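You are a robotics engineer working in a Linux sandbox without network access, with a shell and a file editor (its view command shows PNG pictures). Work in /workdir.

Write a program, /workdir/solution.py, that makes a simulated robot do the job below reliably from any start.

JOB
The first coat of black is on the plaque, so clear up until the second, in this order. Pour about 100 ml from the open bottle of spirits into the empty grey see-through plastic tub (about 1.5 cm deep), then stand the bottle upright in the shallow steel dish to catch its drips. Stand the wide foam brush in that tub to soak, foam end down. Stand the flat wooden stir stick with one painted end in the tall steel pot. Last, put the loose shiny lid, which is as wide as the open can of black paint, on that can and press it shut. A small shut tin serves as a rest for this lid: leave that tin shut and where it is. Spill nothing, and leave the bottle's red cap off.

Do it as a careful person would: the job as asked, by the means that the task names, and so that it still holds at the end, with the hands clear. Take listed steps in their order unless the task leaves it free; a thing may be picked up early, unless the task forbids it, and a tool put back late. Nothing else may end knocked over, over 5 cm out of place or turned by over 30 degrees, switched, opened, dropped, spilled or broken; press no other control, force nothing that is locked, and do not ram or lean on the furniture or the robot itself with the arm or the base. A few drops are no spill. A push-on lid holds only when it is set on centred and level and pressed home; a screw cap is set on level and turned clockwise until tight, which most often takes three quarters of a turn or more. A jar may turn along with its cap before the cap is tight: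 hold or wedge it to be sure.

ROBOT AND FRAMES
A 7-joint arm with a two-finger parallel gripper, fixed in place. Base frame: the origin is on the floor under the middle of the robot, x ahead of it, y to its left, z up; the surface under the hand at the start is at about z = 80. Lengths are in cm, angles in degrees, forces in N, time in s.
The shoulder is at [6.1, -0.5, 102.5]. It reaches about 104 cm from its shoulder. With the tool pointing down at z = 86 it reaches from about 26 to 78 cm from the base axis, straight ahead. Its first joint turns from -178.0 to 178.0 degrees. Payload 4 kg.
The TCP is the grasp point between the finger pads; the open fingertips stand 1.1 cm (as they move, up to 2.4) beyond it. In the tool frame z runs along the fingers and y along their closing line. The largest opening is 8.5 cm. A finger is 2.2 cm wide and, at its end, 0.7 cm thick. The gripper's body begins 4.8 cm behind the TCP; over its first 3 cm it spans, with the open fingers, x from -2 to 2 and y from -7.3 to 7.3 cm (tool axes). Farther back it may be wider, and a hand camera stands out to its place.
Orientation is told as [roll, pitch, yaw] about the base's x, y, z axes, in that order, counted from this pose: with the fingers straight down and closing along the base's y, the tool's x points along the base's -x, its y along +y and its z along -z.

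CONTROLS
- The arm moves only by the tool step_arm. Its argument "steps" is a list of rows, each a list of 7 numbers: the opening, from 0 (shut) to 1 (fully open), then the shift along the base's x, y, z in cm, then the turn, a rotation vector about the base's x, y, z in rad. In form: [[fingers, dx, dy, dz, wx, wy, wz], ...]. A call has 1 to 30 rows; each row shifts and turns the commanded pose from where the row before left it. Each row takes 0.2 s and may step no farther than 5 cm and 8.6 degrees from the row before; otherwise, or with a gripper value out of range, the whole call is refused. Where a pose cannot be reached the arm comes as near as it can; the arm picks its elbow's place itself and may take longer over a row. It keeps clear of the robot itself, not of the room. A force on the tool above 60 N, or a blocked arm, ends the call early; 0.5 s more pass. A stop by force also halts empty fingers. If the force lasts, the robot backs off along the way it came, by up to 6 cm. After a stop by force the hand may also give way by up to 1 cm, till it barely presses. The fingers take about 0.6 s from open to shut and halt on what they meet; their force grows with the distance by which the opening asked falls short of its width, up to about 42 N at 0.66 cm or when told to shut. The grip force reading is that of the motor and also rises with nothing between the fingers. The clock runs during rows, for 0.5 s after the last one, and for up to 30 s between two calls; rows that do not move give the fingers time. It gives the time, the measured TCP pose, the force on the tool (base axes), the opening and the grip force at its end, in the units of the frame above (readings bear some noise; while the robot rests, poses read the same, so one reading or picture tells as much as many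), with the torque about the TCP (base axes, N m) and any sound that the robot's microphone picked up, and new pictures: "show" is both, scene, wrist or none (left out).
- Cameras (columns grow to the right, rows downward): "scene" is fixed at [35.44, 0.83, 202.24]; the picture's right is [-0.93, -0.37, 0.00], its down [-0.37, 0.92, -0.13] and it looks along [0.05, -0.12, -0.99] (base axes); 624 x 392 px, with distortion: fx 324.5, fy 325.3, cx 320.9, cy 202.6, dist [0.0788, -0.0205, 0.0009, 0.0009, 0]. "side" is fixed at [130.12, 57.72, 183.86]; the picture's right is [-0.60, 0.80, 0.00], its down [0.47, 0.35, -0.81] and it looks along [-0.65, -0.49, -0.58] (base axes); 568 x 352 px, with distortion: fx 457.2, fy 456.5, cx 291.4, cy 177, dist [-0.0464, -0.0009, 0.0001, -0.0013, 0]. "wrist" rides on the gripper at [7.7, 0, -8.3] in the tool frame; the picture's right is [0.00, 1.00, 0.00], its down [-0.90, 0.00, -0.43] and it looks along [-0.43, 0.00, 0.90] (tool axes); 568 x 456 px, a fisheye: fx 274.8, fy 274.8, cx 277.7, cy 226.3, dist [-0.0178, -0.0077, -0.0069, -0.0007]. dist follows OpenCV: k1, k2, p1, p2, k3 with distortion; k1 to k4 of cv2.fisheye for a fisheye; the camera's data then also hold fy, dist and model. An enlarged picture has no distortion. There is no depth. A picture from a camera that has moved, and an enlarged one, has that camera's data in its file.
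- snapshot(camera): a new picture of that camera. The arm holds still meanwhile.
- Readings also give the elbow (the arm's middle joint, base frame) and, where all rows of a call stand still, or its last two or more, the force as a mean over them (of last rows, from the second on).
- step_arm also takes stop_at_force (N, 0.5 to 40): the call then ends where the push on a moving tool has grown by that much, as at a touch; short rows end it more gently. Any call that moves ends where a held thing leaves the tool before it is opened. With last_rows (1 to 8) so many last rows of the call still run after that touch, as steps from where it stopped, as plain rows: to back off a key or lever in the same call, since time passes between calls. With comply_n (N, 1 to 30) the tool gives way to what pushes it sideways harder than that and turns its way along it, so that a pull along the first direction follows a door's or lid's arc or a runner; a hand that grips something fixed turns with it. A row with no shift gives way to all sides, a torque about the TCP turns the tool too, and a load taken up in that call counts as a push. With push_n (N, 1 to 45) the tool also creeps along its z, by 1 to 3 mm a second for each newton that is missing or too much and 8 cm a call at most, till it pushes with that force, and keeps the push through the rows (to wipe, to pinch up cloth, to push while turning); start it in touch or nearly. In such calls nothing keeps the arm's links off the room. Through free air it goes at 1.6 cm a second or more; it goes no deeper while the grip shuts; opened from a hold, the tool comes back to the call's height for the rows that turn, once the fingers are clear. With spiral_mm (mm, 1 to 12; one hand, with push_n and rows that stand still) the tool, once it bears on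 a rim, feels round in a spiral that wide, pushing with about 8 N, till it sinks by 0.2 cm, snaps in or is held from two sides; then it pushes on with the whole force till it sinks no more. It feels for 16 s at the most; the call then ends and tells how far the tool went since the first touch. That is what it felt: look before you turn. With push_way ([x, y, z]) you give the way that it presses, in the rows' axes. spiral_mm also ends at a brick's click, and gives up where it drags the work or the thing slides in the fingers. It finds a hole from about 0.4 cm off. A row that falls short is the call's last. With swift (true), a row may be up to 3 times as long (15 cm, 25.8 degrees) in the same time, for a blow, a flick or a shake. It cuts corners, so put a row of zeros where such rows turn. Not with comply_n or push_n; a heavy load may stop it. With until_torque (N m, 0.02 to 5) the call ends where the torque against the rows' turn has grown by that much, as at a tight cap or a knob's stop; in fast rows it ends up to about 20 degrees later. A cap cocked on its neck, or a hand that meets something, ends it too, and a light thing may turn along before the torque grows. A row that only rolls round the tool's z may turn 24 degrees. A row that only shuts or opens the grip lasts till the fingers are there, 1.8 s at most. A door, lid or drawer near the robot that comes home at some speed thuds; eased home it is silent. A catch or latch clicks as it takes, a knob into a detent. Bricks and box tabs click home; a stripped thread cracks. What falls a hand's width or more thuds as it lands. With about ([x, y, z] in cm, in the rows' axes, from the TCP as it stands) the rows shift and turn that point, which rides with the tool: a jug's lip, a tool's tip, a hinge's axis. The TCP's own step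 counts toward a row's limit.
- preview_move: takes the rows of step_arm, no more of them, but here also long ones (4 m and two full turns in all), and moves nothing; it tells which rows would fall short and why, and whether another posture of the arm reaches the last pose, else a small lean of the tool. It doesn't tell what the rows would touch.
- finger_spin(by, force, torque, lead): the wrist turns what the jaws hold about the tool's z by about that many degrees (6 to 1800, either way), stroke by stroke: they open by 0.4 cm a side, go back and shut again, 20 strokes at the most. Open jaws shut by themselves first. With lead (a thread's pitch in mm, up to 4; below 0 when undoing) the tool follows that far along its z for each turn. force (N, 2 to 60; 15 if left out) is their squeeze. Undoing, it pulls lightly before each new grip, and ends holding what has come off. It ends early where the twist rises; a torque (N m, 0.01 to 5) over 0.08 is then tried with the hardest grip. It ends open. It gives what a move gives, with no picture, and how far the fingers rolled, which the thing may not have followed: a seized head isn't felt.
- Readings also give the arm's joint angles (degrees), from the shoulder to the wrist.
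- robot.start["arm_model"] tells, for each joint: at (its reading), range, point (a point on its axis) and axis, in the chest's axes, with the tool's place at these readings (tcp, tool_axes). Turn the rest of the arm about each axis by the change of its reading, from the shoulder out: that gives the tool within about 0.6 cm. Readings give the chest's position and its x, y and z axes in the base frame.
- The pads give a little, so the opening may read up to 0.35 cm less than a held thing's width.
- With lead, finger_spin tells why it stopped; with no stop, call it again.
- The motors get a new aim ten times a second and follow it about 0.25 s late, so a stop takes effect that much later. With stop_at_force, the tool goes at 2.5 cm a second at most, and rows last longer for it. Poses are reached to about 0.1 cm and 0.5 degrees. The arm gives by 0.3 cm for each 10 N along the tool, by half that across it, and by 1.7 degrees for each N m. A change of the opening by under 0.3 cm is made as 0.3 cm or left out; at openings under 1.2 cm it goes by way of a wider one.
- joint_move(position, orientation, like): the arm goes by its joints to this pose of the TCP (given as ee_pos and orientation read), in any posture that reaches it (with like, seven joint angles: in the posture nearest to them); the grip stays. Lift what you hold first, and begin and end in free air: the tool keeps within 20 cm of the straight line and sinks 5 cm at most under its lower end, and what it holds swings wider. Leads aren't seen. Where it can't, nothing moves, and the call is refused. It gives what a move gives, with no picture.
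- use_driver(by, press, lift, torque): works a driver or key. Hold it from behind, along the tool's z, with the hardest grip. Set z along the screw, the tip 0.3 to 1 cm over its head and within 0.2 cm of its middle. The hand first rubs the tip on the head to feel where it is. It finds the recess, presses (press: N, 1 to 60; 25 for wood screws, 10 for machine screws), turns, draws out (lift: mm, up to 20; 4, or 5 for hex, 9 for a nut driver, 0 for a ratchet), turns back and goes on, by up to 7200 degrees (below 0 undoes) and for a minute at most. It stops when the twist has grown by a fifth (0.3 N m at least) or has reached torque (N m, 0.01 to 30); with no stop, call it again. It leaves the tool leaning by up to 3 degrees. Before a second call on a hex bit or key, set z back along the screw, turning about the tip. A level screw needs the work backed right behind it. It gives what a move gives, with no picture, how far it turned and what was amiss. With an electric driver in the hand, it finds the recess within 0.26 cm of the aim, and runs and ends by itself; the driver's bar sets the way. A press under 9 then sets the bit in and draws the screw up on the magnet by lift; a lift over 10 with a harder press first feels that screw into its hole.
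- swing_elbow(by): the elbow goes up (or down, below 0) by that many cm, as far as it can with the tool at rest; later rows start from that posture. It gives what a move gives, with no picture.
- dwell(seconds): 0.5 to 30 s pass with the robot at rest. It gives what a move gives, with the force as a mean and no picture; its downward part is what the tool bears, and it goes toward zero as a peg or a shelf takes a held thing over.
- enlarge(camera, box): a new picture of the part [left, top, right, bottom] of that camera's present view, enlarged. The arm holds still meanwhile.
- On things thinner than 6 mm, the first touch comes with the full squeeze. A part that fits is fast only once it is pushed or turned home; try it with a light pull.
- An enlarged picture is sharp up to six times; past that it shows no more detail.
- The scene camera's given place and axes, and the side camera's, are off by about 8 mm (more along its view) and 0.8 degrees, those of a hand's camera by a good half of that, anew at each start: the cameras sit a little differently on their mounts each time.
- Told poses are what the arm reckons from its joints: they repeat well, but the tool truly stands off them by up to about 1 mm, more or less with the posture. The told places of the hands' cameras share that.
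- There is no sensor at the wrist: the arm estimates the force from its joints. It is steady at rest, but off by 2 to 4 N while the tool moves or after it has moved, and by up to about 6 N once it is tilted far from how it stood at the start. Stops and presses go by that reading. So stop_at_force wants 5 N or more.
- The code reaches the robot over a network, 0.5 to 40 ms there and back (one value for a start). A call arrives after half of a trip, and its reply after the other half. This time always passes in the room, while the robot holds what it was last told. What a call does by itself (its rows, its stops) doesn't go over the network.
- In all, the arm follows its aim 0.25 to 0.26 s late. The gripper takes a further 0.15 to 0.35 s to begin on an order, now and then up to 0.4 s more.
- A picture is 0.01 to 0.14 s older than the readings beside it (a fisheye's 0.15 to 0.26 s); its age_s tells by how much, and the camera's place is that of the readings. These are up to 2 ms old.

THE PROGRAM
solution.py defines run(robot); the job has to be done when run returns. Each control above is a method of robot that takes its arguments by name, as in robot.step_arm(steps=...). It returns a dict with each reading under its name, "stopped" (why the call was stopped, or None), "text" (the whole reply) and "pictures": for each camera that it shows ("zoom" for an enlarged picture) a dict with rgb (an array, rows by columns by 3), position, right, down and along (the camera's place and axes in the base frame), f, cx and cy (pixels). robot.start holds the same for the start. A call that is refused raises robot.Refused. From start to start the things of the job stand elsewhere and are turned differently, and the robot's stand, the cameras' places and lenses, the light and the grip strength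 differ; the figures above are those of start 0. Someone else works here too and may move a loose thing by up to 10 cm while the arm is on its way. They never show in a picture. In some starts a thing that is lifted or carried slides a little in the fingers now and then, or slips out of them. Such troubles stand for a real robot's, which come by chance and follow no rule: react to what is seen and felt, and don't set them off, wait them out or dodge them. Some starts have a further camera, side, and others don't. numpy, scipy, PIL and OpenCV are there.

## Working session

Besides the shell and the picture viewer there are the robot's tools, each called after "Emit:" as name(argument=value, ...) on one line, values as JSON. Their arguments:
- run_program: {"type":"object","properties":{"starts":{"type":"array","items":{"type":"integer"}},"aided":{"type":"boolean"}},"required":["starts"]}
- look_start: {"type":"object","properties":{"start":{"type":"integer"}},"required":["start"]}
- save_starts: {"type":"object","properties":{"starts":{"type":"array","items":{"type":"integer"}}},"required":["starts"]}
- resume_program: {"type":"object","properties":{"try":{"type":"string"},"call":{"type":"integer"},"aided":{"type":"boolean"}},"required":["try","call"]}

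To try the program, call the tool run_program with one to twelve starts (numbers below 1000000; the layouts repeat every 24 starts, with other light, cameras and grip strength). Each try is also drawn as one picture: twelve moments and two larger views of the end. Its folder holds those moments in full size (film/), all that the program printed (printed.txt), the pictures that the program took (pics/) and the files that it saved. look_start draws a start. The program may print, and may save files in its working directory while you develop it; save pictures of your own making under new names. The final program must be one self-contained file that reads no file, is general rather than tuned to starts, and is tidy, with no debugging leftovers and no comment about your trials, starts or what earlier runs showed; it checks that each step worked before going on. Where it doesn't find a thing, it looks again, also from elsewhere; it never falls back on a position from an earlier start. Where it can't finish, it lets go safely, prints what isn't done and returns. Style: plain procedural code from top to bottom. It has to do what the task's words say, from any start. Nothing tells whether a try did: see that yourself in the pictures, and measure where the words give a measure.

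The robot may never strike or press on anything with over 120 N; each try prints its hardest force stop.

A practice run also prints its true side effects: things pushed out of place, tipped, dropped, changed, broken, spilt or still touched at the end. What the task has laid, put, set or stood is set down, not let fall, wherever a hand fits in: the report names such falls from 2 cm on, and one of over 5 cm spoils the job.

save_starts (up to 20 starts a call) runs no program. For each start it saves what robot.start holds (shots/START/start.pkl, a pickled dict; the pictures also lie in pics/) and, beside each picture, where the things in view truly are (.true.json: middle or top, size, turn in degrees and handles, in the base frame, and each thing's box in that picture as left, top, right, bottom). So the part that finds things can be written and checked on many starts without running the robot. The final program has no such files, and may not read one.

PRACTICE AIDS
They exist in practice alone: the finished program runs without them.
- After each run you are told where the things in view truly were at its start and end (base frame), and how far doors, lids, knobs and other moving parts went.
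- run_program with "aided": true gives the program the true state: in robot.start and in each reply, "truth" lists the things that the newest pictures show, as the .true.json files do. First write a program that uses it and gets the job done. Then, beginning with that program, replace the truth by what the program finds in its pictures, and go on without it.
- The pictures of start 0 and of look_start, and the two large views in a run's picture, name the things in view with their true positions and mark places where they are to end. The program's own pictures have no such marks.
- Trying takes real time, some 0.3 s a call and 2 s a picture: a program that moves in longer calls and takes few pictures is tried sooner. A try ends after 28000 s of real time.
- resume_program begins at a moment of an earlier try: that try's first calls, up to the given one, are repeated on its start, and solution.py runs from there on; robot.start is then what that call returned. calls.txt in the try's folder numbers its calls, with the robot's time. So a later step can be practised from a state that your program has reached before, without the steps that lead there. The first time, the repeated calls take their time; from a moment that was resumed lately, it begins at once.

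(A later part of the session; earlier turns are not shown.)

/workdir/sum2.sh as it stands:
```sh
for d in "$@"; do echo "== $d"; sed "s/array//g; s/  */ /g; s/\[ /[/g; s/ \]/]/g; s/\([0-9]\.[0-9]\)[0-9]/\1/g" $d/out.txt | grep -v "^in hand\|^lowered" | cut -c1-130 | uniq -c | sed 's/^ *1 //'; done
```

```bash
cd /workdir; sh sum2.sh runs/029* | sed 's/rests [a-z]*//; s/\] \[[^]]*\] \([0-9]*\)$/] \1/' | cut -c1-100
```

```text
== runs/029_start48
DROP 0.9 steep -0.9
truth [61.0, -1.1, 80.8] -112.0 2  0.7 [61.0 -1.0 80.6] [-0.3 -0.9 -0.0] 3
truth [61.1, -18.1, 80.8] -113.0 2  0.7 [61.2 -17.9 81.1] [-0.3 -0.9 0.0] 3
DROP 0.8 steep -0.8
truth [57.8, 11.7, 90.6] -109.0 14  0.8 [57.8 11.6 90.7] [-0.3 -0.9 -0.2] 3
truth [57.8, 11.7, 90.6] -109.0 14  0.7 [57.8 11.7 90.6] [-0.3 -0.9 -0.1] 6
truth [57.8, 11.7, 90.6] -109.0 14  0.7 [57.8 11.7 90.6] [-0.3 -0.9 -0.1] 13
truth [55.4, 7.4, 91.4] -96.0 73  0.7 [55.4 7.3 91.4] [-0.0 -0.3 -0.9] 3
DONE brush
DROP 0.9 steep -0.9
truth [32.4, -49.3, 93.1] 179.0 57  0.5 [32.2 -49.3 92.9] [-0.5 0. -0.8] 3
DONE stick
== runs/029_start51
DROP 0.9 steep -0.9
truth [70.1, -25.7, 86.4] -161.0 58  0.3 [79.3 -29.7 80.7] [-0.6 0.7 0.0] 3
truth [70.1, -25.7, 86.4] -161.0 58  0.1 [67.5 -23.5 104.5] [-0.2 -0.6 0.6] 6
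truth [70.1, -25.7, 86.4] -161.0 58  0.3 [79.4 -29.6 80.5] [-0.7 0.7 0.0] 13
no clear way to take the brush
truth [70.1, -25.7, 86.4] -161.0 58  0.4 [79.4 -29.7 80.5] [-0.7 0.7 0.0] 3
truth [70.1, -25.7, 86.4] -161.0 58  0.3 [68.5 -24.5 95.3] [-0.1 -0.3 -0.9] 6
truth [70.1, -25.7, 86.4] -161.0 58  0.3 [79.5 -29.7 80.3] [-0.7 0.7 0.0] 13
no clear way to take the brush
truth [70.1, -25.7, 86.4] -161.0 58  0.3 [94.5 -16.7 86.2] [-0.6 -0.3 0.6] 3
truth [70.1, -25.7, 86.4] -161.0 58  0.5 [68.3 -24.1 97.6] [-0.0 -0.2 -0.9] 6
truth [70.1, -25.7, 86.4] -161.0 58  0.3 [79.6 -29.7 80.3] [-0.7 0.7 0.0] 13
no clear way to take the brush
truth [70.1, -25.7, 86.4] -161.0 58  0.4 [85.1 -17.1 80.4] [-0.6 -0.7 0.] 3
truth [70.1, -25.7, 86.4] -161.0 58  0.3 [68.2 -23.8 99.0] [-0.0 -0.2 -0.9] 6
truth [70.1, -25.7, 86.4] -161.0 58  0.3 [79.7 -29.9 80.3] [-0.7 0.7 0.0] 13
no clear way to take the brush
DROP 0.9 steep -0.9
truth [12.2, -35.9, 93.1] 155.0 57  0.6 [12.2 -36.1 93.2] [-0.5 0.2 -0.8] 3
DONE stick
== runs/029_start52
DROP 0.5 steep -0.4
truth [51.2, -41.2, 82.4] 89.0 92  0.4 [51.2 -41.0 82.6] [0.0 0.9 0.2] 3
truth [51.2, -41.2, 82.4] 89.0 92  0.5 [51.2 -41.2 82.5] [0.0 0.9 0.2] 6
truth [51.2, -41.2, 82.4] 89.0 92  0.4 [51.2 -41.2 82.5] [0.0 0.9 0.2] 13
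truth [46.6, -34.5, 98.2] 134.0 99  0.7 [46.7 -34.4 98.7] [-0.5 0.6 0.5] 3
truth [31.8, -40.1, 82.4] 77.0 78  0.3 [31.9 -60.0 93.9] [-0.2 -0.4 -0.8] 6
truth [31.8, -40.1, 82.4] 77.0 78  0.4 [31.7 -40.2 82.4] [0.2 0.9 0.2] 13
DROP 0.6 steep -0.6
truth [63.6, -40.3, 88.9] 69.0 63  0.7 [63.5 -40.4 89.1] [0.2 0.7 -0.5] 3
truth [63.6, -40.3, 88.9] 69.0 63  0.7 [63.6 -40.4 89.1] [0.2 0.7 -0.5] 6
truth [63.6, -40.3, 88.9] 69.0 63  0.6 [63.6 -40.4 89.1] [0.2 0.7 -0.5] 13
truth [44.9, -41.5, 80.8] 72.0 2  0.8 [44.9 -41.5 80.8] [0.3 0.9 0.0] 3
truth [61.0, -32.1, 90.7] 99.0 59  0.7 [61.0 -32.1 90.8] [-0.0 0.5 -0.8] 3
DONE brush
DROP 0.5 steep -0.0
truth [18.1, -45.2, 80.2] 105.0 0  0.7 [18.0 -45.1 80.3] [-0.2 0.9 0.0] 3
DROP 0.7 steep -0.4
truth [-56.8, -33.4, 0.2] 137.0 0  0.2 [5.5 -61.3 89.0] [0.8 -0.0 0.6] 3
truth [-56.8, -33.4, 0.2] 137.0 0  0.1 [13.4 -63.3 95.3] [0.8 -0.0 0.5] 6
truth [-56.8, -33.4, 0.2] 137.0 0  0.1 [3.6 -64.1 91.6] [-0.3 -0.0 -0.9] 13
the stick is not to be seen
truth [-56.8, -33.4, 0.2] 137.0 0  0.2 [9.0 -63.3 92.2] [0.8 0. 0.5] 3
truth [-56.8, -33.4, 0.2] 137.0 0  0.1 [3.7 -63.7 91.6] [-0.3 -0. -0.9] 6
truth [-56.8, -33.4, 0.2] 137.0 0  0.1 [3.4 -64.5 91.6] [-0.3 -0.0 -0.9] 13
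the stick is not to be seen
truth [-56.8, -33.4, 0.2] 137.0 0  0.2 [14.1 -63.5 95.9] [0.8 -0.0 0.5] 3
truth [-56.8, -33.4, 0.2] 137.0 0  0.1 [3.5 -64.1 91.6] [-0.3 -0.0 -0.9] 6
truth [-56.8, -33.4, 0.2] 137.0 0  0.1 [3.5 -64.3 91.6] [-0.3 -0.0 -0.9] 13
the stick is not to be seen
== runs/029_start53
DROP 0.7 steep -0.8
truth [45.6, -37.4, 89.5] -168.0 53  0.7 [45.4 -37.4 89.5] [-0.6 -0.1 -0.7] 3
truth [45.6, -37.4, 89.5] -168.0 53  0.7 [45.6 -37.3 89.4] [-0.6 -0.1 -0.7] 6
truth [45.6, -37.4, 89.5] -168.0 53  0.7 [45.5 -37.3 89.4] [-0.6 -0.1 -0.7] 13
DROP 0.7 steep -0.9
truth [55.3, -34.3, 90.5] -171.0 58  0.7 [55.1 -34.3 90.7] [-0.5 -0.1 -0.8] 3
DONE brush
DROP 0.5 steep -0.0
truth [22.7, -50.0, 80.2] 150.0 0  0.7 [22.7 -50.0 80.5] [-0.8 0.5 0.0] 3
DROP 0.9 steep -0.9
truth [9.3, -50.3, 93.1] 167.0 57  0.5 [9.3 -50.3 93.1] [-0.5 0.1 -0.8] 3
DONE stick
== runs/029_start54
DROP 0.7 steep -0.6
truth [51.7, -39.9, 81.0] -146.0 4  0.7 [51.7 -39.8 80.9] [-0.8 -0.5 0.0] 3
DROP 0.8 steep -0.9
truth [49.7, -36.2, 80.9] -155.0 4  0.6 [49.6 -36.3 81.1] [-0.9 -0.4 0.0] 3
no clear way to take the brush
truth [49.7, -36.2, 80.9] -155.0 4  0.6 [49.7 -36.3 81.1] [-0.9 -0.4 0.0] 3
no clear way to take the brush
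truth [49.7, -36.2, 80.9] -155.0 4  0.6 [49.6 -36.3 81.1] [-0.9 -0.4 0.0] 3
no clear way to take the brush
DROP 0.5 steep 0.0
truth [-0.3, -52.0, 80.2] 15.0 0  0.8 [-0.2 -51.9 80.5] [0.9 0.2 -0.0] 3
DROP 0.6 steep -0.7
truth [-70.5, -38.2, 0.2] 163.0 0  0.2 [9.8 -67.5 97.6] [0.7 -0.1 0.6] 3
truth [-70.5, -38.2, 0.2] 163.0 0  0.1 [20.8 -69.0 107.0] [0.7 -0.1 0.6] 6
truth [-70.5, -38.2, 0.2] 163.0 0  0.2 [18.5 -64.5 93.6] [0.6 0.0 0.7] 13
the stick is not to be seen
truth [-70.5, -38.2, 0.2] 163.0 0  0.2 [7.3 -68.2 96.1] [0.7 -0.0 0.6] 3
truth [-70.5, -38.2, 0.2] 163.0 0  0.2 [6.3 -70.0 96.0] [0.7 0.0 0.6] 6
truth [-70.5, -38.2, 0.2] 163.0 0  0.1 [-7.4 -72.9 83.2] [-0.6 -0.6 -0.3] 13
the stick is not to be seen
truth [-70.5, -38.2, 0.2] 163.0 0  0.2 [1.0 -67.7 90.8] [-0.7 0.0 -0.6] 3
truth [-70.5, -38.2, 0.2] 163.0 0  0.1 [16.5 -68.3 103.4] [0.7 -0.0 0.6] 6
truth [-70.5, -38.2, 0.2] 163.0 0  0.1 [17.7 -64.7 90.2] [0.8 -0.0 0.4] 13
the stick is not to be seen
== runs/029_start55
DROP 0.4 steep -0.4
truth [43.8, -39.4, 80.8] -162.0 2  0.7 [43.9 -39.3 80.9] [-0.9 -0.3 0.0] 3
DROP 0.6 steep -0.6
truth [60.7, -24.6, 89.9] -151.0 53  0.8 [60.5 -24.7 89.9] [-0.5 -0.3 -0.7] 3
DONE brush
a move ended early (stopped in row 17: the held thing left the tool; the commanded pose is now the m
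truth [29.9, -44.4, 84.9] -53.0 20  0.8 [25.1 -37.8 87.7] [-0.5 0.7 0.3] 3
truth [29.9, -44.4, 84.9] -53.0 20  0.7 [30.0 -44.3 85.0] [0.5 -0.7 -0.3] 6
truth [29.9, -44.4, 84.9] -53.0 20  0.6 [30.0 -44.2 85.0] [0.5 -0.7 -0.3] 13
DROP 0.6 steep -0.8
truth [4.2, -46.7, 80.2] -2.0 0  0.6 [4.3 -46.6 80.2] [1. -0.0 -0.] 3
truth [0.4, -33.9, 93.1] 30.0 57  0.5 [0.6 -33.6 93.3] [0.4 0.2 -0.8] 3
DONE stick
== runs/029_start56
DROP 0.8 steep -0.9
truth [60.8, -25.0, 90.2] -154.0 3  0.7 [61.1 -24.8 90.3] [-0.9 -0.4 0.0] 3
truth [60.8, -25.0, 90.2] -154.0 3  0.7 [61.2 -24.7 90.1] [-0.9 -0.4 0.0] 6
truth [60.8, -25.0, 90.2] -154.0 3  0.6 [61.0 -24.8 90.2] [-0.9 -0.4 0.0] 13
DROP 0.7 steep -0.8
truth [66.2, -20.9, 86.4] -138.0 43  0.3 [76.3 -19.1 80.7] [-0.6 -0.7 0.0] 3
truth [66.2, -20.9, 86.4] -138.0 43  0.3 [76.1 -19.3 80.3] [-0.7 -0.7 -0.0] 6
truth [66.2, -20.9, 86.4] -138.0 43  0.3 [79.0 -16.4 80.4] [-0.6 -0.7 0.0] 13
the brush is not where it was seen
truth [66.2, -20.9, 86.4] -138.0 43  0.4 [85.0 -34.9 80.2] [-0.7 0.6 -0.0] 3
truth [66.2, -20.9, 86.4] -138.0 43  0.4 [66.5 -19.5 97.1] [0.0 -0.0 -1.] 6
truth [66.2, -20.9, 86.4] -138.0 43  0.3 [81.5 -13.7 80.3] [-0.6 -0.7 0.0] 13
the brush is not where it was seen
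truth [66.2, -20.9, 86.4] -138.0 43  0.2 [92.3 -21.3 94.2] [-0.7 0.0 0.6] 3
truth [66.2, -20.9, 86.4] -138.0 43  0.3 [73.2 -32.1 96.0] [0.0 0.5 -0.8] 6
truth [66.2, -20.9, 86.4] -138.0 43  0.3 [80.0 -15.5 80.3] [-0.6 -0.7 -0.0] 13
the brush is not where it was seen
DROP 0.8 steep -0.7
truth [22.8, -43.6, 80.2] 170.0 0  0.7 [22.7 -43.7 80.3] [-0.9 0.1 -0.] 3
DROP 0.8 steep -0.9
truth [13.9, -35.1, 93.2] 163.0 58  0.6 [13.8 -35.1 93.3] [-0.5 0.1 -0.8] 3
DONE stick
== runs/029_start67
DROP 0.5 steep 0.0
truth [38.1, -51.4, 80.8] -138.0 2  0.8 [38.0 -51.3 81.0] [-0.7 -0.6 0.0] 3
DROP 0.5 steep -0.5
truth [52.3, -38.8, 81.0] -117.0 176  0.6 [52.0 -39.0 81.0] [-0.4 -0.9 0.0] 3
truth [47.0, -33.2, 92.1] -171.0 103  0.4 [46.9 -33. 91.7] [-0.2 -0.0 -0.9] 3
truth [47.0, -33.2, 92.1] -171.0 103  0.5 [47.0 -32.9 92.1] [-0.2 -0.0 -0.9] 6
DONE brush
DROP 0.6 steep -0.0
truth [15.5, -51.6, 85.7] 143.0 22  0.7 [15.5 -51.6 86.0] [-0.7 0.5 0.3] 3
truth [15.5, -51.6, 85.7] 143.0 22  0.8 [15.5 -51.5 86.0] [-0.7 0.5 0.3] 6
truth [15.5, -51.6, 85.7] 143.0 22  0.6 [15.5 -51.5 85.9] [-0.7 0.5 0.3] 13
DROP 0.8 steep -0.9
truth [6.1, -41.5, 93.1] -162.0 57  0.4 [5.9 -41.6 93.1] [-0.5 -0.1 -0.8] 3
truth [6.1, -41.5, 93.1] -162.0 57  0.5 [5.9 -41.4 93.3] [-0.5 -0.1 -0.8] 6
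DONE stick
```

```bash
cd /workdir && ls && cat mk.sh && wc -l src/*.py core.py
```

```text
cal.pkl
cal2.pkl
core.py
dev.py
dump.py
dump2.py
fake.py
mk.sh
mm.py
mont.py
pics
runs
shots
solution.py
src
src_027
start0
sum.sh
sum2.sh
t_1.py
t_10.py
t_11.py
t_12.py
t_13.py
t_14.py
t_15.py
t_16.py
t_2.py
t_20.py
t_21.py
t_22.py
t_23.py
t_24.py
t_3.py
t_30.py
t_31.py
t_4.py
t_40.py
t_41.py
t_42.py
t_5.py
t_6.py
t_7.py
t_8.py
t_9.py
t_data.py
t_level.py
t_m.py
t_plan.py
t_tr.py
why.py
cd /workdir; cat src/a_head.py src/b_arm.py $(ls src/c_*.py 2>/dev/null) src/d_bottle.py src/d_stand.py src/d_lid.py $(ls src/f_*.py 2>/dev/null) > core.py; cat core.py src/x_dev.py > dev.py
[ -n "$1" ] && cat dev.py $@ > solution.py; true
   122 src/a_head.py
   326 src/b_arm.py
   103 src/c_1cam.py
    93 src/c_2round.py
   148 src/c_3find.py
   156 src/c_4long.py
    41 src/c_5held.py
    61 src/d_bottle.py
    76 src/d_lid.py
   138 src/d_stand.py
    19 src/e1.py
    27 src/e10.py
    19 src/e11.py
    35 src/e12.py
    14 src/e13.py
    30 src/e14.py
    15 src/e15.py
     6 src/e16.py
    31 src/e17.py
    25 src/e18.py
    29 src/e2.py
    14 src/e3.py
    33 src/e4.py
    23 src/e5.py
    30 src/e6.py
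    18 src/e7.py
    22 src/e8.py
    19 src/e9.py
   215 src/f_1look.py
   449 src/f_2steps.py
    96 src/x_base.py
    83 src/x_dev.py
  1928 core.py
  4444 total
```

```bash
cd /workdir && cat src/a_head.py src/b_arm.py
```

```text
"""Clear up the painting bench: pour spirits, put away bottle, brush and stick, shut the can.

Lengths are in cm and angles in degrees, in the robot's base frame. A pose is (position, axes).
"""
import warnings
from functools import partial

import cv2
import numpy as np
from scipy import ndimage, optimize
from scipy.sparse import csgraph
from scipy.spatial.transform import Rotation

TABLE = 80.0
UP = np.array([0.0, 0.0, 1.0])
TOOL_DOWN = np.diag([-1.0, 1.0, -1.0])
WRIST_BACK = 31.0   # from the TCP to the wrist's middle

# Radius and height of the room that each round thing takes up.
BULK = {"bottle": (3.9, 24.3), "tub": (5.0, 9.5), "dish": (7.5, 4.1), "pot": (4.0, 10.5),
        "can": (5.6, 10.9), "lid": (5.3, 8.2), "tin": (3.6, 7.5), "cap": (1.8, 2.2)}
# The robot's own column and the pole of its stand: x, y, radius, top.
STAND = [(6.0, 0.0, 6.5, 109.0), (-4.6, 17.0, 4.0, 250.0)]

arm = {}      # the robot, its model, its latest readings and its commanded pose
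things = {}   # where each thing was last seen
in_way = {}   # further upright cylinders (x, y, radius, top) to keep clear of


class Trouble(Exception):
    """A step cannot go on as planned."""


class NoWay(Trouble):
    """The arm has no clear way to do something."""


# ---------------------------------------------------------------- geometry

def unit(vector):
    return np.asarray(vector, float) / np.linalg.norm(vector)


def level(heading):
    """The level unit vector with this heading."""
    return np.array([np.cos(np.radians(heading)), np.sin(np.radians(heading)), 0.0])


def heading_of(vector):
    return float(np.degrees(np.arctan2(vector[1], vector[0])))


def wrapped(angle):
    return (angle + 180.0) % 360.0 - 180.0


def point(place, height):
    """The point at this height over the table."""
    return np.array([place[0], place[1], TABLE + height])


def apart(a, b):
    """The level distance between two places."""
    return float(np.hypot(a[0] - b[0], a[1] - b[1]))


def turn(axis, angle):
    return cv2.Rodrigues(unit(axis) * np.radians(angle))[0]


def turn_between(axes, goal):
    """The rotation vector (rad) that takes one set of axes to another."""
    return cv2.Rodrigues(goal @ axes.T)[0].ravel()


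def aimed(heading, dip, roll=0.0):
    """Tool axes that point along a heading and dip below level; at roll 0 the camera is on top."""
    ahead, d = level(heading), np.radians(dip)
    z = ahead * np.cos(d) - UP * np.sin(d)
    x = ahead * np.sin(d) + UP * np.cos(d)
    return np.column_stack([x, np.cross(z, x), z]) @ turn(UP, roll)


def shifted(pose, shift):
    return pose[0] + shift, pose[1]


def backed(pose, distance):
    return shifted(pose, -distance * pose[1][:, 2])


def bearing(place):
    """The heading from the shoulder to a place."""
    return heading_of(np.asarray(place[:2]) - arm["shoulder"][:2])


def line(start, end, cm=4.0, degrees=10.0):
    """Poses along the straight way to the end, without the start."""
    shift, spin = end[0] - start[0], turn_between(start[1], end[1])
    count = int(max(np.linalg.norm(shift) / cm, np.degrees(np.linalg.norm(spin)) / degrees)) + 1
    return [(start[0] + shift * f, cv2.Rodrigues(spin * f)[0] @ start[1])
            for f in np.arange(1, count + 1) / count]


def arc(start, end):
    """Poses on which the wrist goes round the robot's column to the end, without the start."""
    wrists = [backed(pose, WRIST_BACK)[0] - arm["shoulder"] for pose in (start, end)]
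    swing = wrapped(heading_of(wrists[1]) - heading_of(wrists[0]))
    unswing = turn(UP, -swing)
    goal = unswing @ wrists[1]
    spin = turn_between(start[1], unswing @ end[1])
    count = int(max(np.linalg.norm(goal - wrists[0]) / 4, abs(swing) / 6,
                    np.degrees(np.linalg.norm(spin)) / 10)) + 1
    poses = []
    for f in np.arange(1, count + 1) / count:
        about = turn(UP, swing * f)
        axes = about @ cv2.Rodrigues(spin * f)[0] @ start[1]
        tcp = arm["shoulder"] + about @ (wrists[0] + (goal - wrists[0]) * f) + WRIST_BACK * axes[:, 2]
        tcp[2] = start[0][2] + (end[0][2] - start[0][2]) * f
        poses.append((tcp, axes))
    return poses


# ---------------------------------------------------------------- the arm's model and route planning

# Balls (x, y, z, radius) that cover the hand and its camera, in the tool frame.
HAND = np.array([(0, 4.4, -6.5, 1.9), (0, -4.4, -6.5, 1.9), (0, 0, -8.8, 4.0), (0, 0, -13, 4.2),
                 (7.8, 0, -9.5, 2.4), (4.8, 2.6, -15.5, 2.7), (4.8, -2.6, -15.5, 2.7),
                 (0, 0, -18, 4.6), (0, 0, -22.5, 4.6), (0, 0, -27, 4.6), (0, 0, -31, 5.6)], float)
OPEN_FINGERS = np.array([(0, side * y, z, r) for side in (-1, 1)
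                         for y, z, r in ((4.9, 0, 1.3), (5.6, -3.5, 1.7), (5.7, -7.5, 1.7))], float)
SHUT_FINGERS = np.array([(0, 0, 0.6, 1.8), (0, 1.8, -2.8, 1.8), (0, -1.8, -2.8, 1.8)], float)
MOST_BALLS = 13
RAISED = np.array([0, 0, 0, 65, 0, 0, 0.0])   # shoulder and elbow angles that hold the wrist high


def chain(joints, model=None):
    """For rows of joint angles: the TCPs, the tool axes, and a point and the axis of each joint."""
    model = model or arm["model"]
    axes, origin = np.tile(np.eye(3), (len(joints), 1, 1)), np.zeros((len(joints), 3))
    points, hinges = [], []
    for hinge, at, angle in zip(model["axis"], model["point"], np.radians(joints).T):
        points.append(axes @ at + origin)
        hinges.append(axes @ hinge)
        cross = np.cross(np.eye(3), hinge)
        local = (np.eye(3) + np.sin(angle)[:, None, None] * cross
                 + (1 - np.cos(angle))[:, None, None] * (cross @ cross))
        axes = axes @ local
        origin = points[-1] - axes @ at
    return axes @ model["tcp"] + origin, axes @ model["tool"], np.stack(points, 1), np.stack(hinges, 1)


def load_model(start):
    """Restate the given arm model in the base frame, with all joints at zero."""
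    given, chest = start["arm_model"], np.array(start["chest position"])
    model = {"axis": [unit(a) for a in given["axis"]], "point": np.array(given["point"]) + chest,
             "tcp": np.array(given["tcp"]) + chest,
             "tool": Rotation.from_matrix(np.array(given["tool_axes"]).T).as_matrix()}
    tcp, tool, points, hinges = (part[0] for part in chain(-np.array([given["at"]]), model))
    arm["model"] = {"axis": hinges, "point": points, "tcp": tcp, "tool": tool}
    arm["range"] = np.array(given["range"], float)
    arm["shoulder"] = np.array([points[0, 0], points[0, 1], points[1, 2]])


def settle(joints, tcps, tools, rounds):
    """Move the joints to the poses by the least turns, as the arm does; also gives the miss in cm."""
    for _ in range(rounds):
        tcp, tool, points, hinges = chain(joints)
        twist = 0.5 * np.cross(tool, tools, axis=1).sum(2)
        miss = np.concatenate([(tcps - tcp) / 30, twist], 1)
        rates = np.concatenate([np.cross(hinges, tcp[:, None] - points) / 30, hinges], 2)
        weights = np.linalg.solve(rates.transpose(0, 2, 1) @ rates + 1e-3 * np.eye(6), miss[..., None])
        joints = joints + np.degrees(np.clip((rates @ weights)[..., 0], -0.5, 0.5))
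    return joints, 30 * np.linalg.norm(miss, axis=1)


def postures(pose):
    """The two elbow-up postures for a pose, one for each bend of the wrist."""
    points = arm["model"]["point"]
    upper, fore = points[3, 2] - points[1, 2], points[5, 2] - points[3, 2]
    wrist = backed(pose, WRIST_BACK)[0] - arm["shoulder"]
    reach = np.clip(np.linalg.norm(wrist), upper - fore + 1, upper + fore - 1)
    elbow = np.arccos((reach ** 2 - upper ** 2 - fore ** 2) / (2 * upper * fore))
    lean = (np.arctan2(np.hypot(*wrist[:2]), wrist[2])
            - np.arctan2(fore * np.sin(elbow), upper + fore * np.cos(elbow)))
    first = [heading_of(wrist), np.degrees(lean), 0.0, np.degrees(elbow)]
    rest = (turn(UP, first[0]) @ turn([0, 1, 0], first[1] + first[3])).T @ pose[1] @ arm["model"]["tool"].T
    a, b, c = euler(rest, "ZYZ")
    return [np.array(first + [-a, b, -c]), np.array(first + [wrapped(180 - a), -b, wrapped(180 - c)])]


def euler(matrix, order):
    with warnings.catch_warnings():
        warnings.simplefilter("ignore")
        return Rotation.from_matrix(matrix).as_euler(order, degrees=True)


def obstacles():
    """The names and the cylinders (x, y, radius, top) of all that stands about."""
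    found = [("table", (0.0, 0.0, 500.0, TABLE))] + [("stand", part) for part in STAND]
    found += [(name, (*things[name][:2], radius, TABLE + height))
              for name, (radius, height) in BULK.items() if name in things]
    found += [(name, part) for name, parts in in_way.items() for part in parts]
    return [name for name, _ in found], np.array([part for _, part in found], float)


def leg(poses, balls, touching=()):
    """A part of a route: its poses, the balls of the fingers and their load, and what may be touched."""
    padding = np.tile([0.0, 0.0, 0.0, -99.0], (MOST_BALLS - len(balls), 1))
    return {"poses": poses, "balls": np.vstack([HAND, balls, padding]), "touching": touching}


def clearances(joints, balls, counted, cylinders):
    """For rows of joint angles: the room left to the obstacles that count, and the arm's height over the table."""
    tcp, tool, points, _ = chain(joints)
    links = [points[:, 3] + f * (points[:, 5] - points[:, 3]) for f in (0.0, 0.2, 0.4, 0.6, 0.8)]
    links.append(0.7 * points[:, 3] + 0.3 * points[:, 1])
    centres = np.concatenate([tcp[:, None] + balls[..., :3] @ tool.transpose(0, 2, 1), np.stack(links, 1)], 1)
    radii = np.concatenate([balls[..., 3], np.tile([7.5, 6.5, 5.5, 5.5, 5.5, 6.5], (len(joints), 1))], 1)
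    aside = np.hypot(centres[..., :1] - cylinders[:, 0], centres[..., 1:2] - cylinders[:, 1]) - cylinders[:, 2]
    above = centres[..., 2:] - cylinders[:, 3]
    room = (np.hypot(np.maximum(aside, 0), np.maximum(above, 0)) - radii[..., None]).min(1)
    height = centres[..., 2] - radii - TABLE
    height[:, len(HAND):len(HAND) + MOST_BALLS] = 99.0
    return np.where(counted, room, 99.0).min(1), height.min(1)


def rehearse(starts, routes):
    """Follow each route from its posture in the model. Gives the last postures and a cost for each."""
    names, cylinders = obstacles()
    steps = []
    for route in routes:
        steps.append([])
        for part in route:
            counted = [name not in part["touching"] for name in names]
            steps[-1] += [(*pose, part["balls"], counted) for pose in part["poses"]]
    joints = np.array(starts, float)
    room, height, slack = (np.full(len(routes), 99.0) for _ in range(3))
    jump, miss, travel = (np.zeros(len(routes)) for _ in range(3))
    for index in range(max(map(len, steps))):
        on = np.array([k for k, route in enumerate(steps) if index < len(route)])
        tcps, tools, balls, counted = (np.array(part) for part in zip(*(steps[k][index] for k in on)))
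        moved, missed = settle(joints[on], tcps, tools, 4)
        change = np.abs(moved - joints[on]).max(1)
        free = np.minimum(moved - arm["range"][:, 0], arm["range"][:, 1] - moved) * [1, 1, 1, 1.5, 0.7, 1, 0.7]
        near, low = clearances(moved, balls, counted, cylinders)
        joints[on] = moved
        room[on], height[on] = np.minimum(room[on], near), np.minimum(height[on], low)
        slack[on] = np.minimum(slack[on], np.minimum(free.min(1), moved[:, 3] - 12))
        jump[on], miss[on] = np.maximum(jump[on], change), np.maximum(miss[on], missed)
        travel[on] += change
    cost = (8 * np.exp(-room / 1.5) + 2 * np.exp(-height / 1.5) + 8 * np.exp(-slack.clip(0) / 6)
            + (jump / 25) ** 2 + travel / 400)
    cost[(room < 0.3) | (height < 0.3) | (slack < 2) | (miss > 0.3) | (jump > 50)] = np.inf
    return joints, cost


def plan(stages, what, held=None, anew=False, beam=12):
    """Choose the option of the first stage from which all stages go best.

    A stage takes the pose where it begins and what is held there. It gives options, each with its
    "legs", perhaps a "cost" and what is "held" after it. With anew, the arm is free to take the
    first pose in any posture.
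    """
    states = [{"cost": 0.0, "joints": arm["joints"], "pose": arm["aim"], "held": held, "first": None}]
    for number, stage in enumerate(stages):
        trials = [(state, dict(option, index=index, start=state["pose"]), state["joints"]) for state in states
                  for index, option in enumerate(stage(state["pose"], state["held"]))]
        if anew and number == 0:
            trials = [(state, option, joints) for state, option, _ in trials
                      for joints in postures(option["legs"][0]["poses"][0])]
        if not trials:
            raise NoWay(f"no way to {what}")
        ends, costs = rehearse([trial[2] for trial in trials], [trial[1]["legs"] for trial in trials])
        costs += [np.abs(joints - state["joints"]).sum() / 600 for state, _, joints in trials]
        states = [{"cost": state["cost"] + option.get("cost", 0.0) + cost, "joints": end,
                   "pose": option["legs"][-1]["poses"][-1], "held": option.get("held", state["held"]),
                   "first": state["first"] or dict(option, posture=joints)}
                  for (state, option, joints), end, cost in zip(trials, ends, costs) if np.isfinite(cost)]
        states = sorted(states, key=lambda state: state["cost"])[:beam]
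        if not states:
            raise NoWay(f"no clear way to {what}")
    return dict(states[0]["first"], total=states[0]["cost"])


# ---------------------------------------------------------------- moving

def noted(reply):
    """Keep the readings of a reply."""
    arm["reply"] = reply
    arm["joints"] = np.array(reply["joint angles"], float)
    arm["pose"] = (np.array(reply["ee_pos"], float),
                   Rotation.from_euler("xyz", reply["orientation"], degrees=True).as_matrix() @ TOOL_DOWN)
    return reply


def off_aim():
    """Whether the tool stands clearly off its commanded pose."""
    return (np.linalg.norm(arm["pose"][0] - arm["aim"][0]) > 0.8
            or np.linalg.norm(turn_between(arm["pose"][1], arm["aim"][1])) > np.radians(3))


def move(poses, cm=3.5, degrees=7.0, **options):
    """Go through the poses. Gives True if a touch that was asked for ended the move."""
    marks = [arm["aim"]]
    for pose in poses:
        marks += line(marks[-1], pose, cm, degrees)
    for first in range(0, len(marks) - 1, 30):
        part = marks[first:first + 31]
        rows = [[arm["opening"], *(b[0] - a[0]).tolist(), *turn_between(a[1], b[1]).tolist()]
                for a, b in zip(part, part[1:])]
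        reply = noted(arm["robot"].step_arm(steps=rows, **options))
        arm["aim"] = part[-1]
        if reply["stopped"] or off_aim():
            arm["aim"] = arm["pose"]
            if reply["stopped"] and "stop_at_force" in options:
                return True
            raise Trouble(f"a move ended early ({reply['stopped'] or 'out of reach'})")
    return False


def reach(pose, cm=1.5):
    """Go to a pose in free air, then take out what the arm stands off it."""
    move([pose], cm)
    arm["aim"] = arm["pose"]
    move([pose])


def ease_off(shift):
    """Leave a touch by a short shift, and count from where the arm then stands."""
    rows = [[arm["opening"], *(shift / 2).tolist(), 0.0, 0.0, 0.0]] * 2
    noted(arm["robot"].step_arm(steps=rows))
    arm["aim"] = arm["pose"]


def lower(pose, beyond, force=5.0):
    """Go down to a pose and a little beyond, till something is touched. Gives how far above it that was."""
    for _ in range(3):
        before = arm["aim"][0][2]
        touched = move([shifted(pose, -beyond * UP)], cm=0.5 if before > pose[0][2] + 2 else 0.2, stop_at_force=force)
        if not touched or arm["aim"][0][2] < pose[0][2] + 0.6 or arm["aim"][0][2] > before - 0.4:
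            break
    return arm["pose"][0][2] - pose[0][2]


def follow(legs, **options):
    return move([pose for part in legs for pose in part["poses"]], **options)


def set_fingers(gap, rows=4):
    """Ask for this gap (cm) and give the gap that the fingers reach."""
    arm["opening"] = float(np.clip(gap / 8.5, 0.0, 1.0))
    return noted(arm["robot"].step_arm(steps=[[arm["opening"]] + [0.0] * 6] * rows))["finger_gap"]


def posture_route(goal, balls):
    """The postures by which the arm best gets to the goal: directly, raised on the way, or by detours."""
    ends, (cylinders, balls) = np.array([arm["joints"], goal]), (obstacles()[1], leg([], balls)["balls"])

    def freedom(path):
        return clearances(path, np.tile(balls, (len(path), 1, 1)), True, cylinders)[0]

    tcp, tool, _, _ = chain(ends)
    marks = [ends]
    for rise in (5, 10, 15, 20):
        marks.append(settle(marks[-1], tcp + rise * UP, tool, 4)[0])
    marks = np.vstack(marks[::2]).clip(*(arm["range"] + [2, -2]).T)
    marks[:2] = ends
    raising = (RAISED - marks) * [0, 1, 0, 1, 0, 0, 0]
    marks = np.vstack([marks, marks + 0.4 * raising, (marks + raising)[:2]])
    chance = np.random.default_rng(0)
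    for _ in range(4):
        needed = np.concatenate([np.minimum(freedom(ends) - 0.2, 1.0), np.ones(len(marks) - 2)])
        costs = np.zeros((len(marks), len(marks)))
        for i, j in zip(*np.triu_indices(len(marks), 1)):
            path = np.linspace(marks[i], marks[j], int(np.abs(marks[j] - marks[i]).max() / 3) + 2)
            free = freedom(path)
            if free.min() >= min(needed[i], needed[j]):
                costs[i, j] = 8 + len(path) + 60 * np.exp(-free / 2).sum()
        before = csgraph.dijkstra(costs, directed=False, indices=1, return_predecessors=True)[1]
        if before[0] >= 0:
            route = [before[0]]
            while route[-1] != 1:
                route.append(before[route[-1]])
            return marks[route]
        detours = chance.normal(chance.choice(marks, 200), [25, 12, 5, 15, 30, 25, 40])
        detours = detours.clip(*(arm["range"] + [8, -8]).T)
        marks = np.vstack([marks, detours[(freedom(detours) > 4) & (detours[:, 3] > 20)][:16]])
    raise Trouble("no clear way for a change of posture")


def joint_step(joints):
    """Go by the joints to a posture nearby. Gives False if the arm refuses it."""
    tcp, tool = (part[0] for part in chain(joints[None])[:2])
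    try:
        reply = noted(arm["robot"].joint_move(position=tcp.tolist(), like=joints.tolist(),
                                              orientation=euler(tool @ TOOL_DOWN, "xyz").tolist()))
    except arm["robot"].Refused:
        return False
    arm["aim"] = tcp, tool
    if reply["stopped"] or off_aim():
        arm["aim"] = arm["pose"]
        raise Trouble(f"a change of posture ended early ({reply['stopped']})")
    return True


def travel(goal, balls=OPEN_FINGERS):
    """Go to a posture in steps short enough to keep to the planned route."""
    start = arm["joints"]
    for mark in posture_route(goal, balls):
        done, stride = 0.0, 1 / (int((np.abs(mark - start) * [1, 1, 1, 1, 1, 1, 0.4]).max() / 55) + 1)
        while done < 0.999:
            shares = [min(1.0, done + factor * stride) for factor in (1, 1.4, 0.6, 1.9, 0.3, 2.5)]
            done = next((share for share in shares if joint_step(start + share * (mark - start))), None)
            if done is None:
                raise Trouble("the arm refuses a change of posture")
        start = mark


def begin(option, balls=OPEN_FINGERS):
    """Take the first pose of a planned option, in the planned posture."""
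    tcp, tool = option["legs"][0]["poses"][0]
    travel(settle(option["posture"][None], tcp[None], tool[None], 6)[0][0], balls)


def renewed(option, stage, held=None):
    """The same option of a stage, for where the things are now known to be."""
    return {**option, **stage(option["start"], held)[option["index"]]}


def weight(seconds):
    """The mean downward force on the resting tool."""
    return -noted(arm["robot"].dwell(seconds=seconds))["mean force"][2]


def ways_up(start, _, touching=(), balls=OPEN_FINGERS):
    """Options to bring the empty hand up and away from where it has worked."""
    return [{"cost": back / 20 + (14 - rise) / 8,
             "legs": [leg(line(start, shifted(backed(start, back), rise * UP)), balls, touching)]}
            for back in (0, 4) for rise in (6, 10, 14)]


def carried(start, end, rise):
    """Poses that carry a thing round to the end, this much above the higher of the two."""
    height = max(start[0][2], end[0][2]) + rise - TABLE
    raised, over = (point(start[0], height), start[1]), (point(end[0], height), end[1])
    return line(start, raised) + arc(raised, over) + line(over, end)
```

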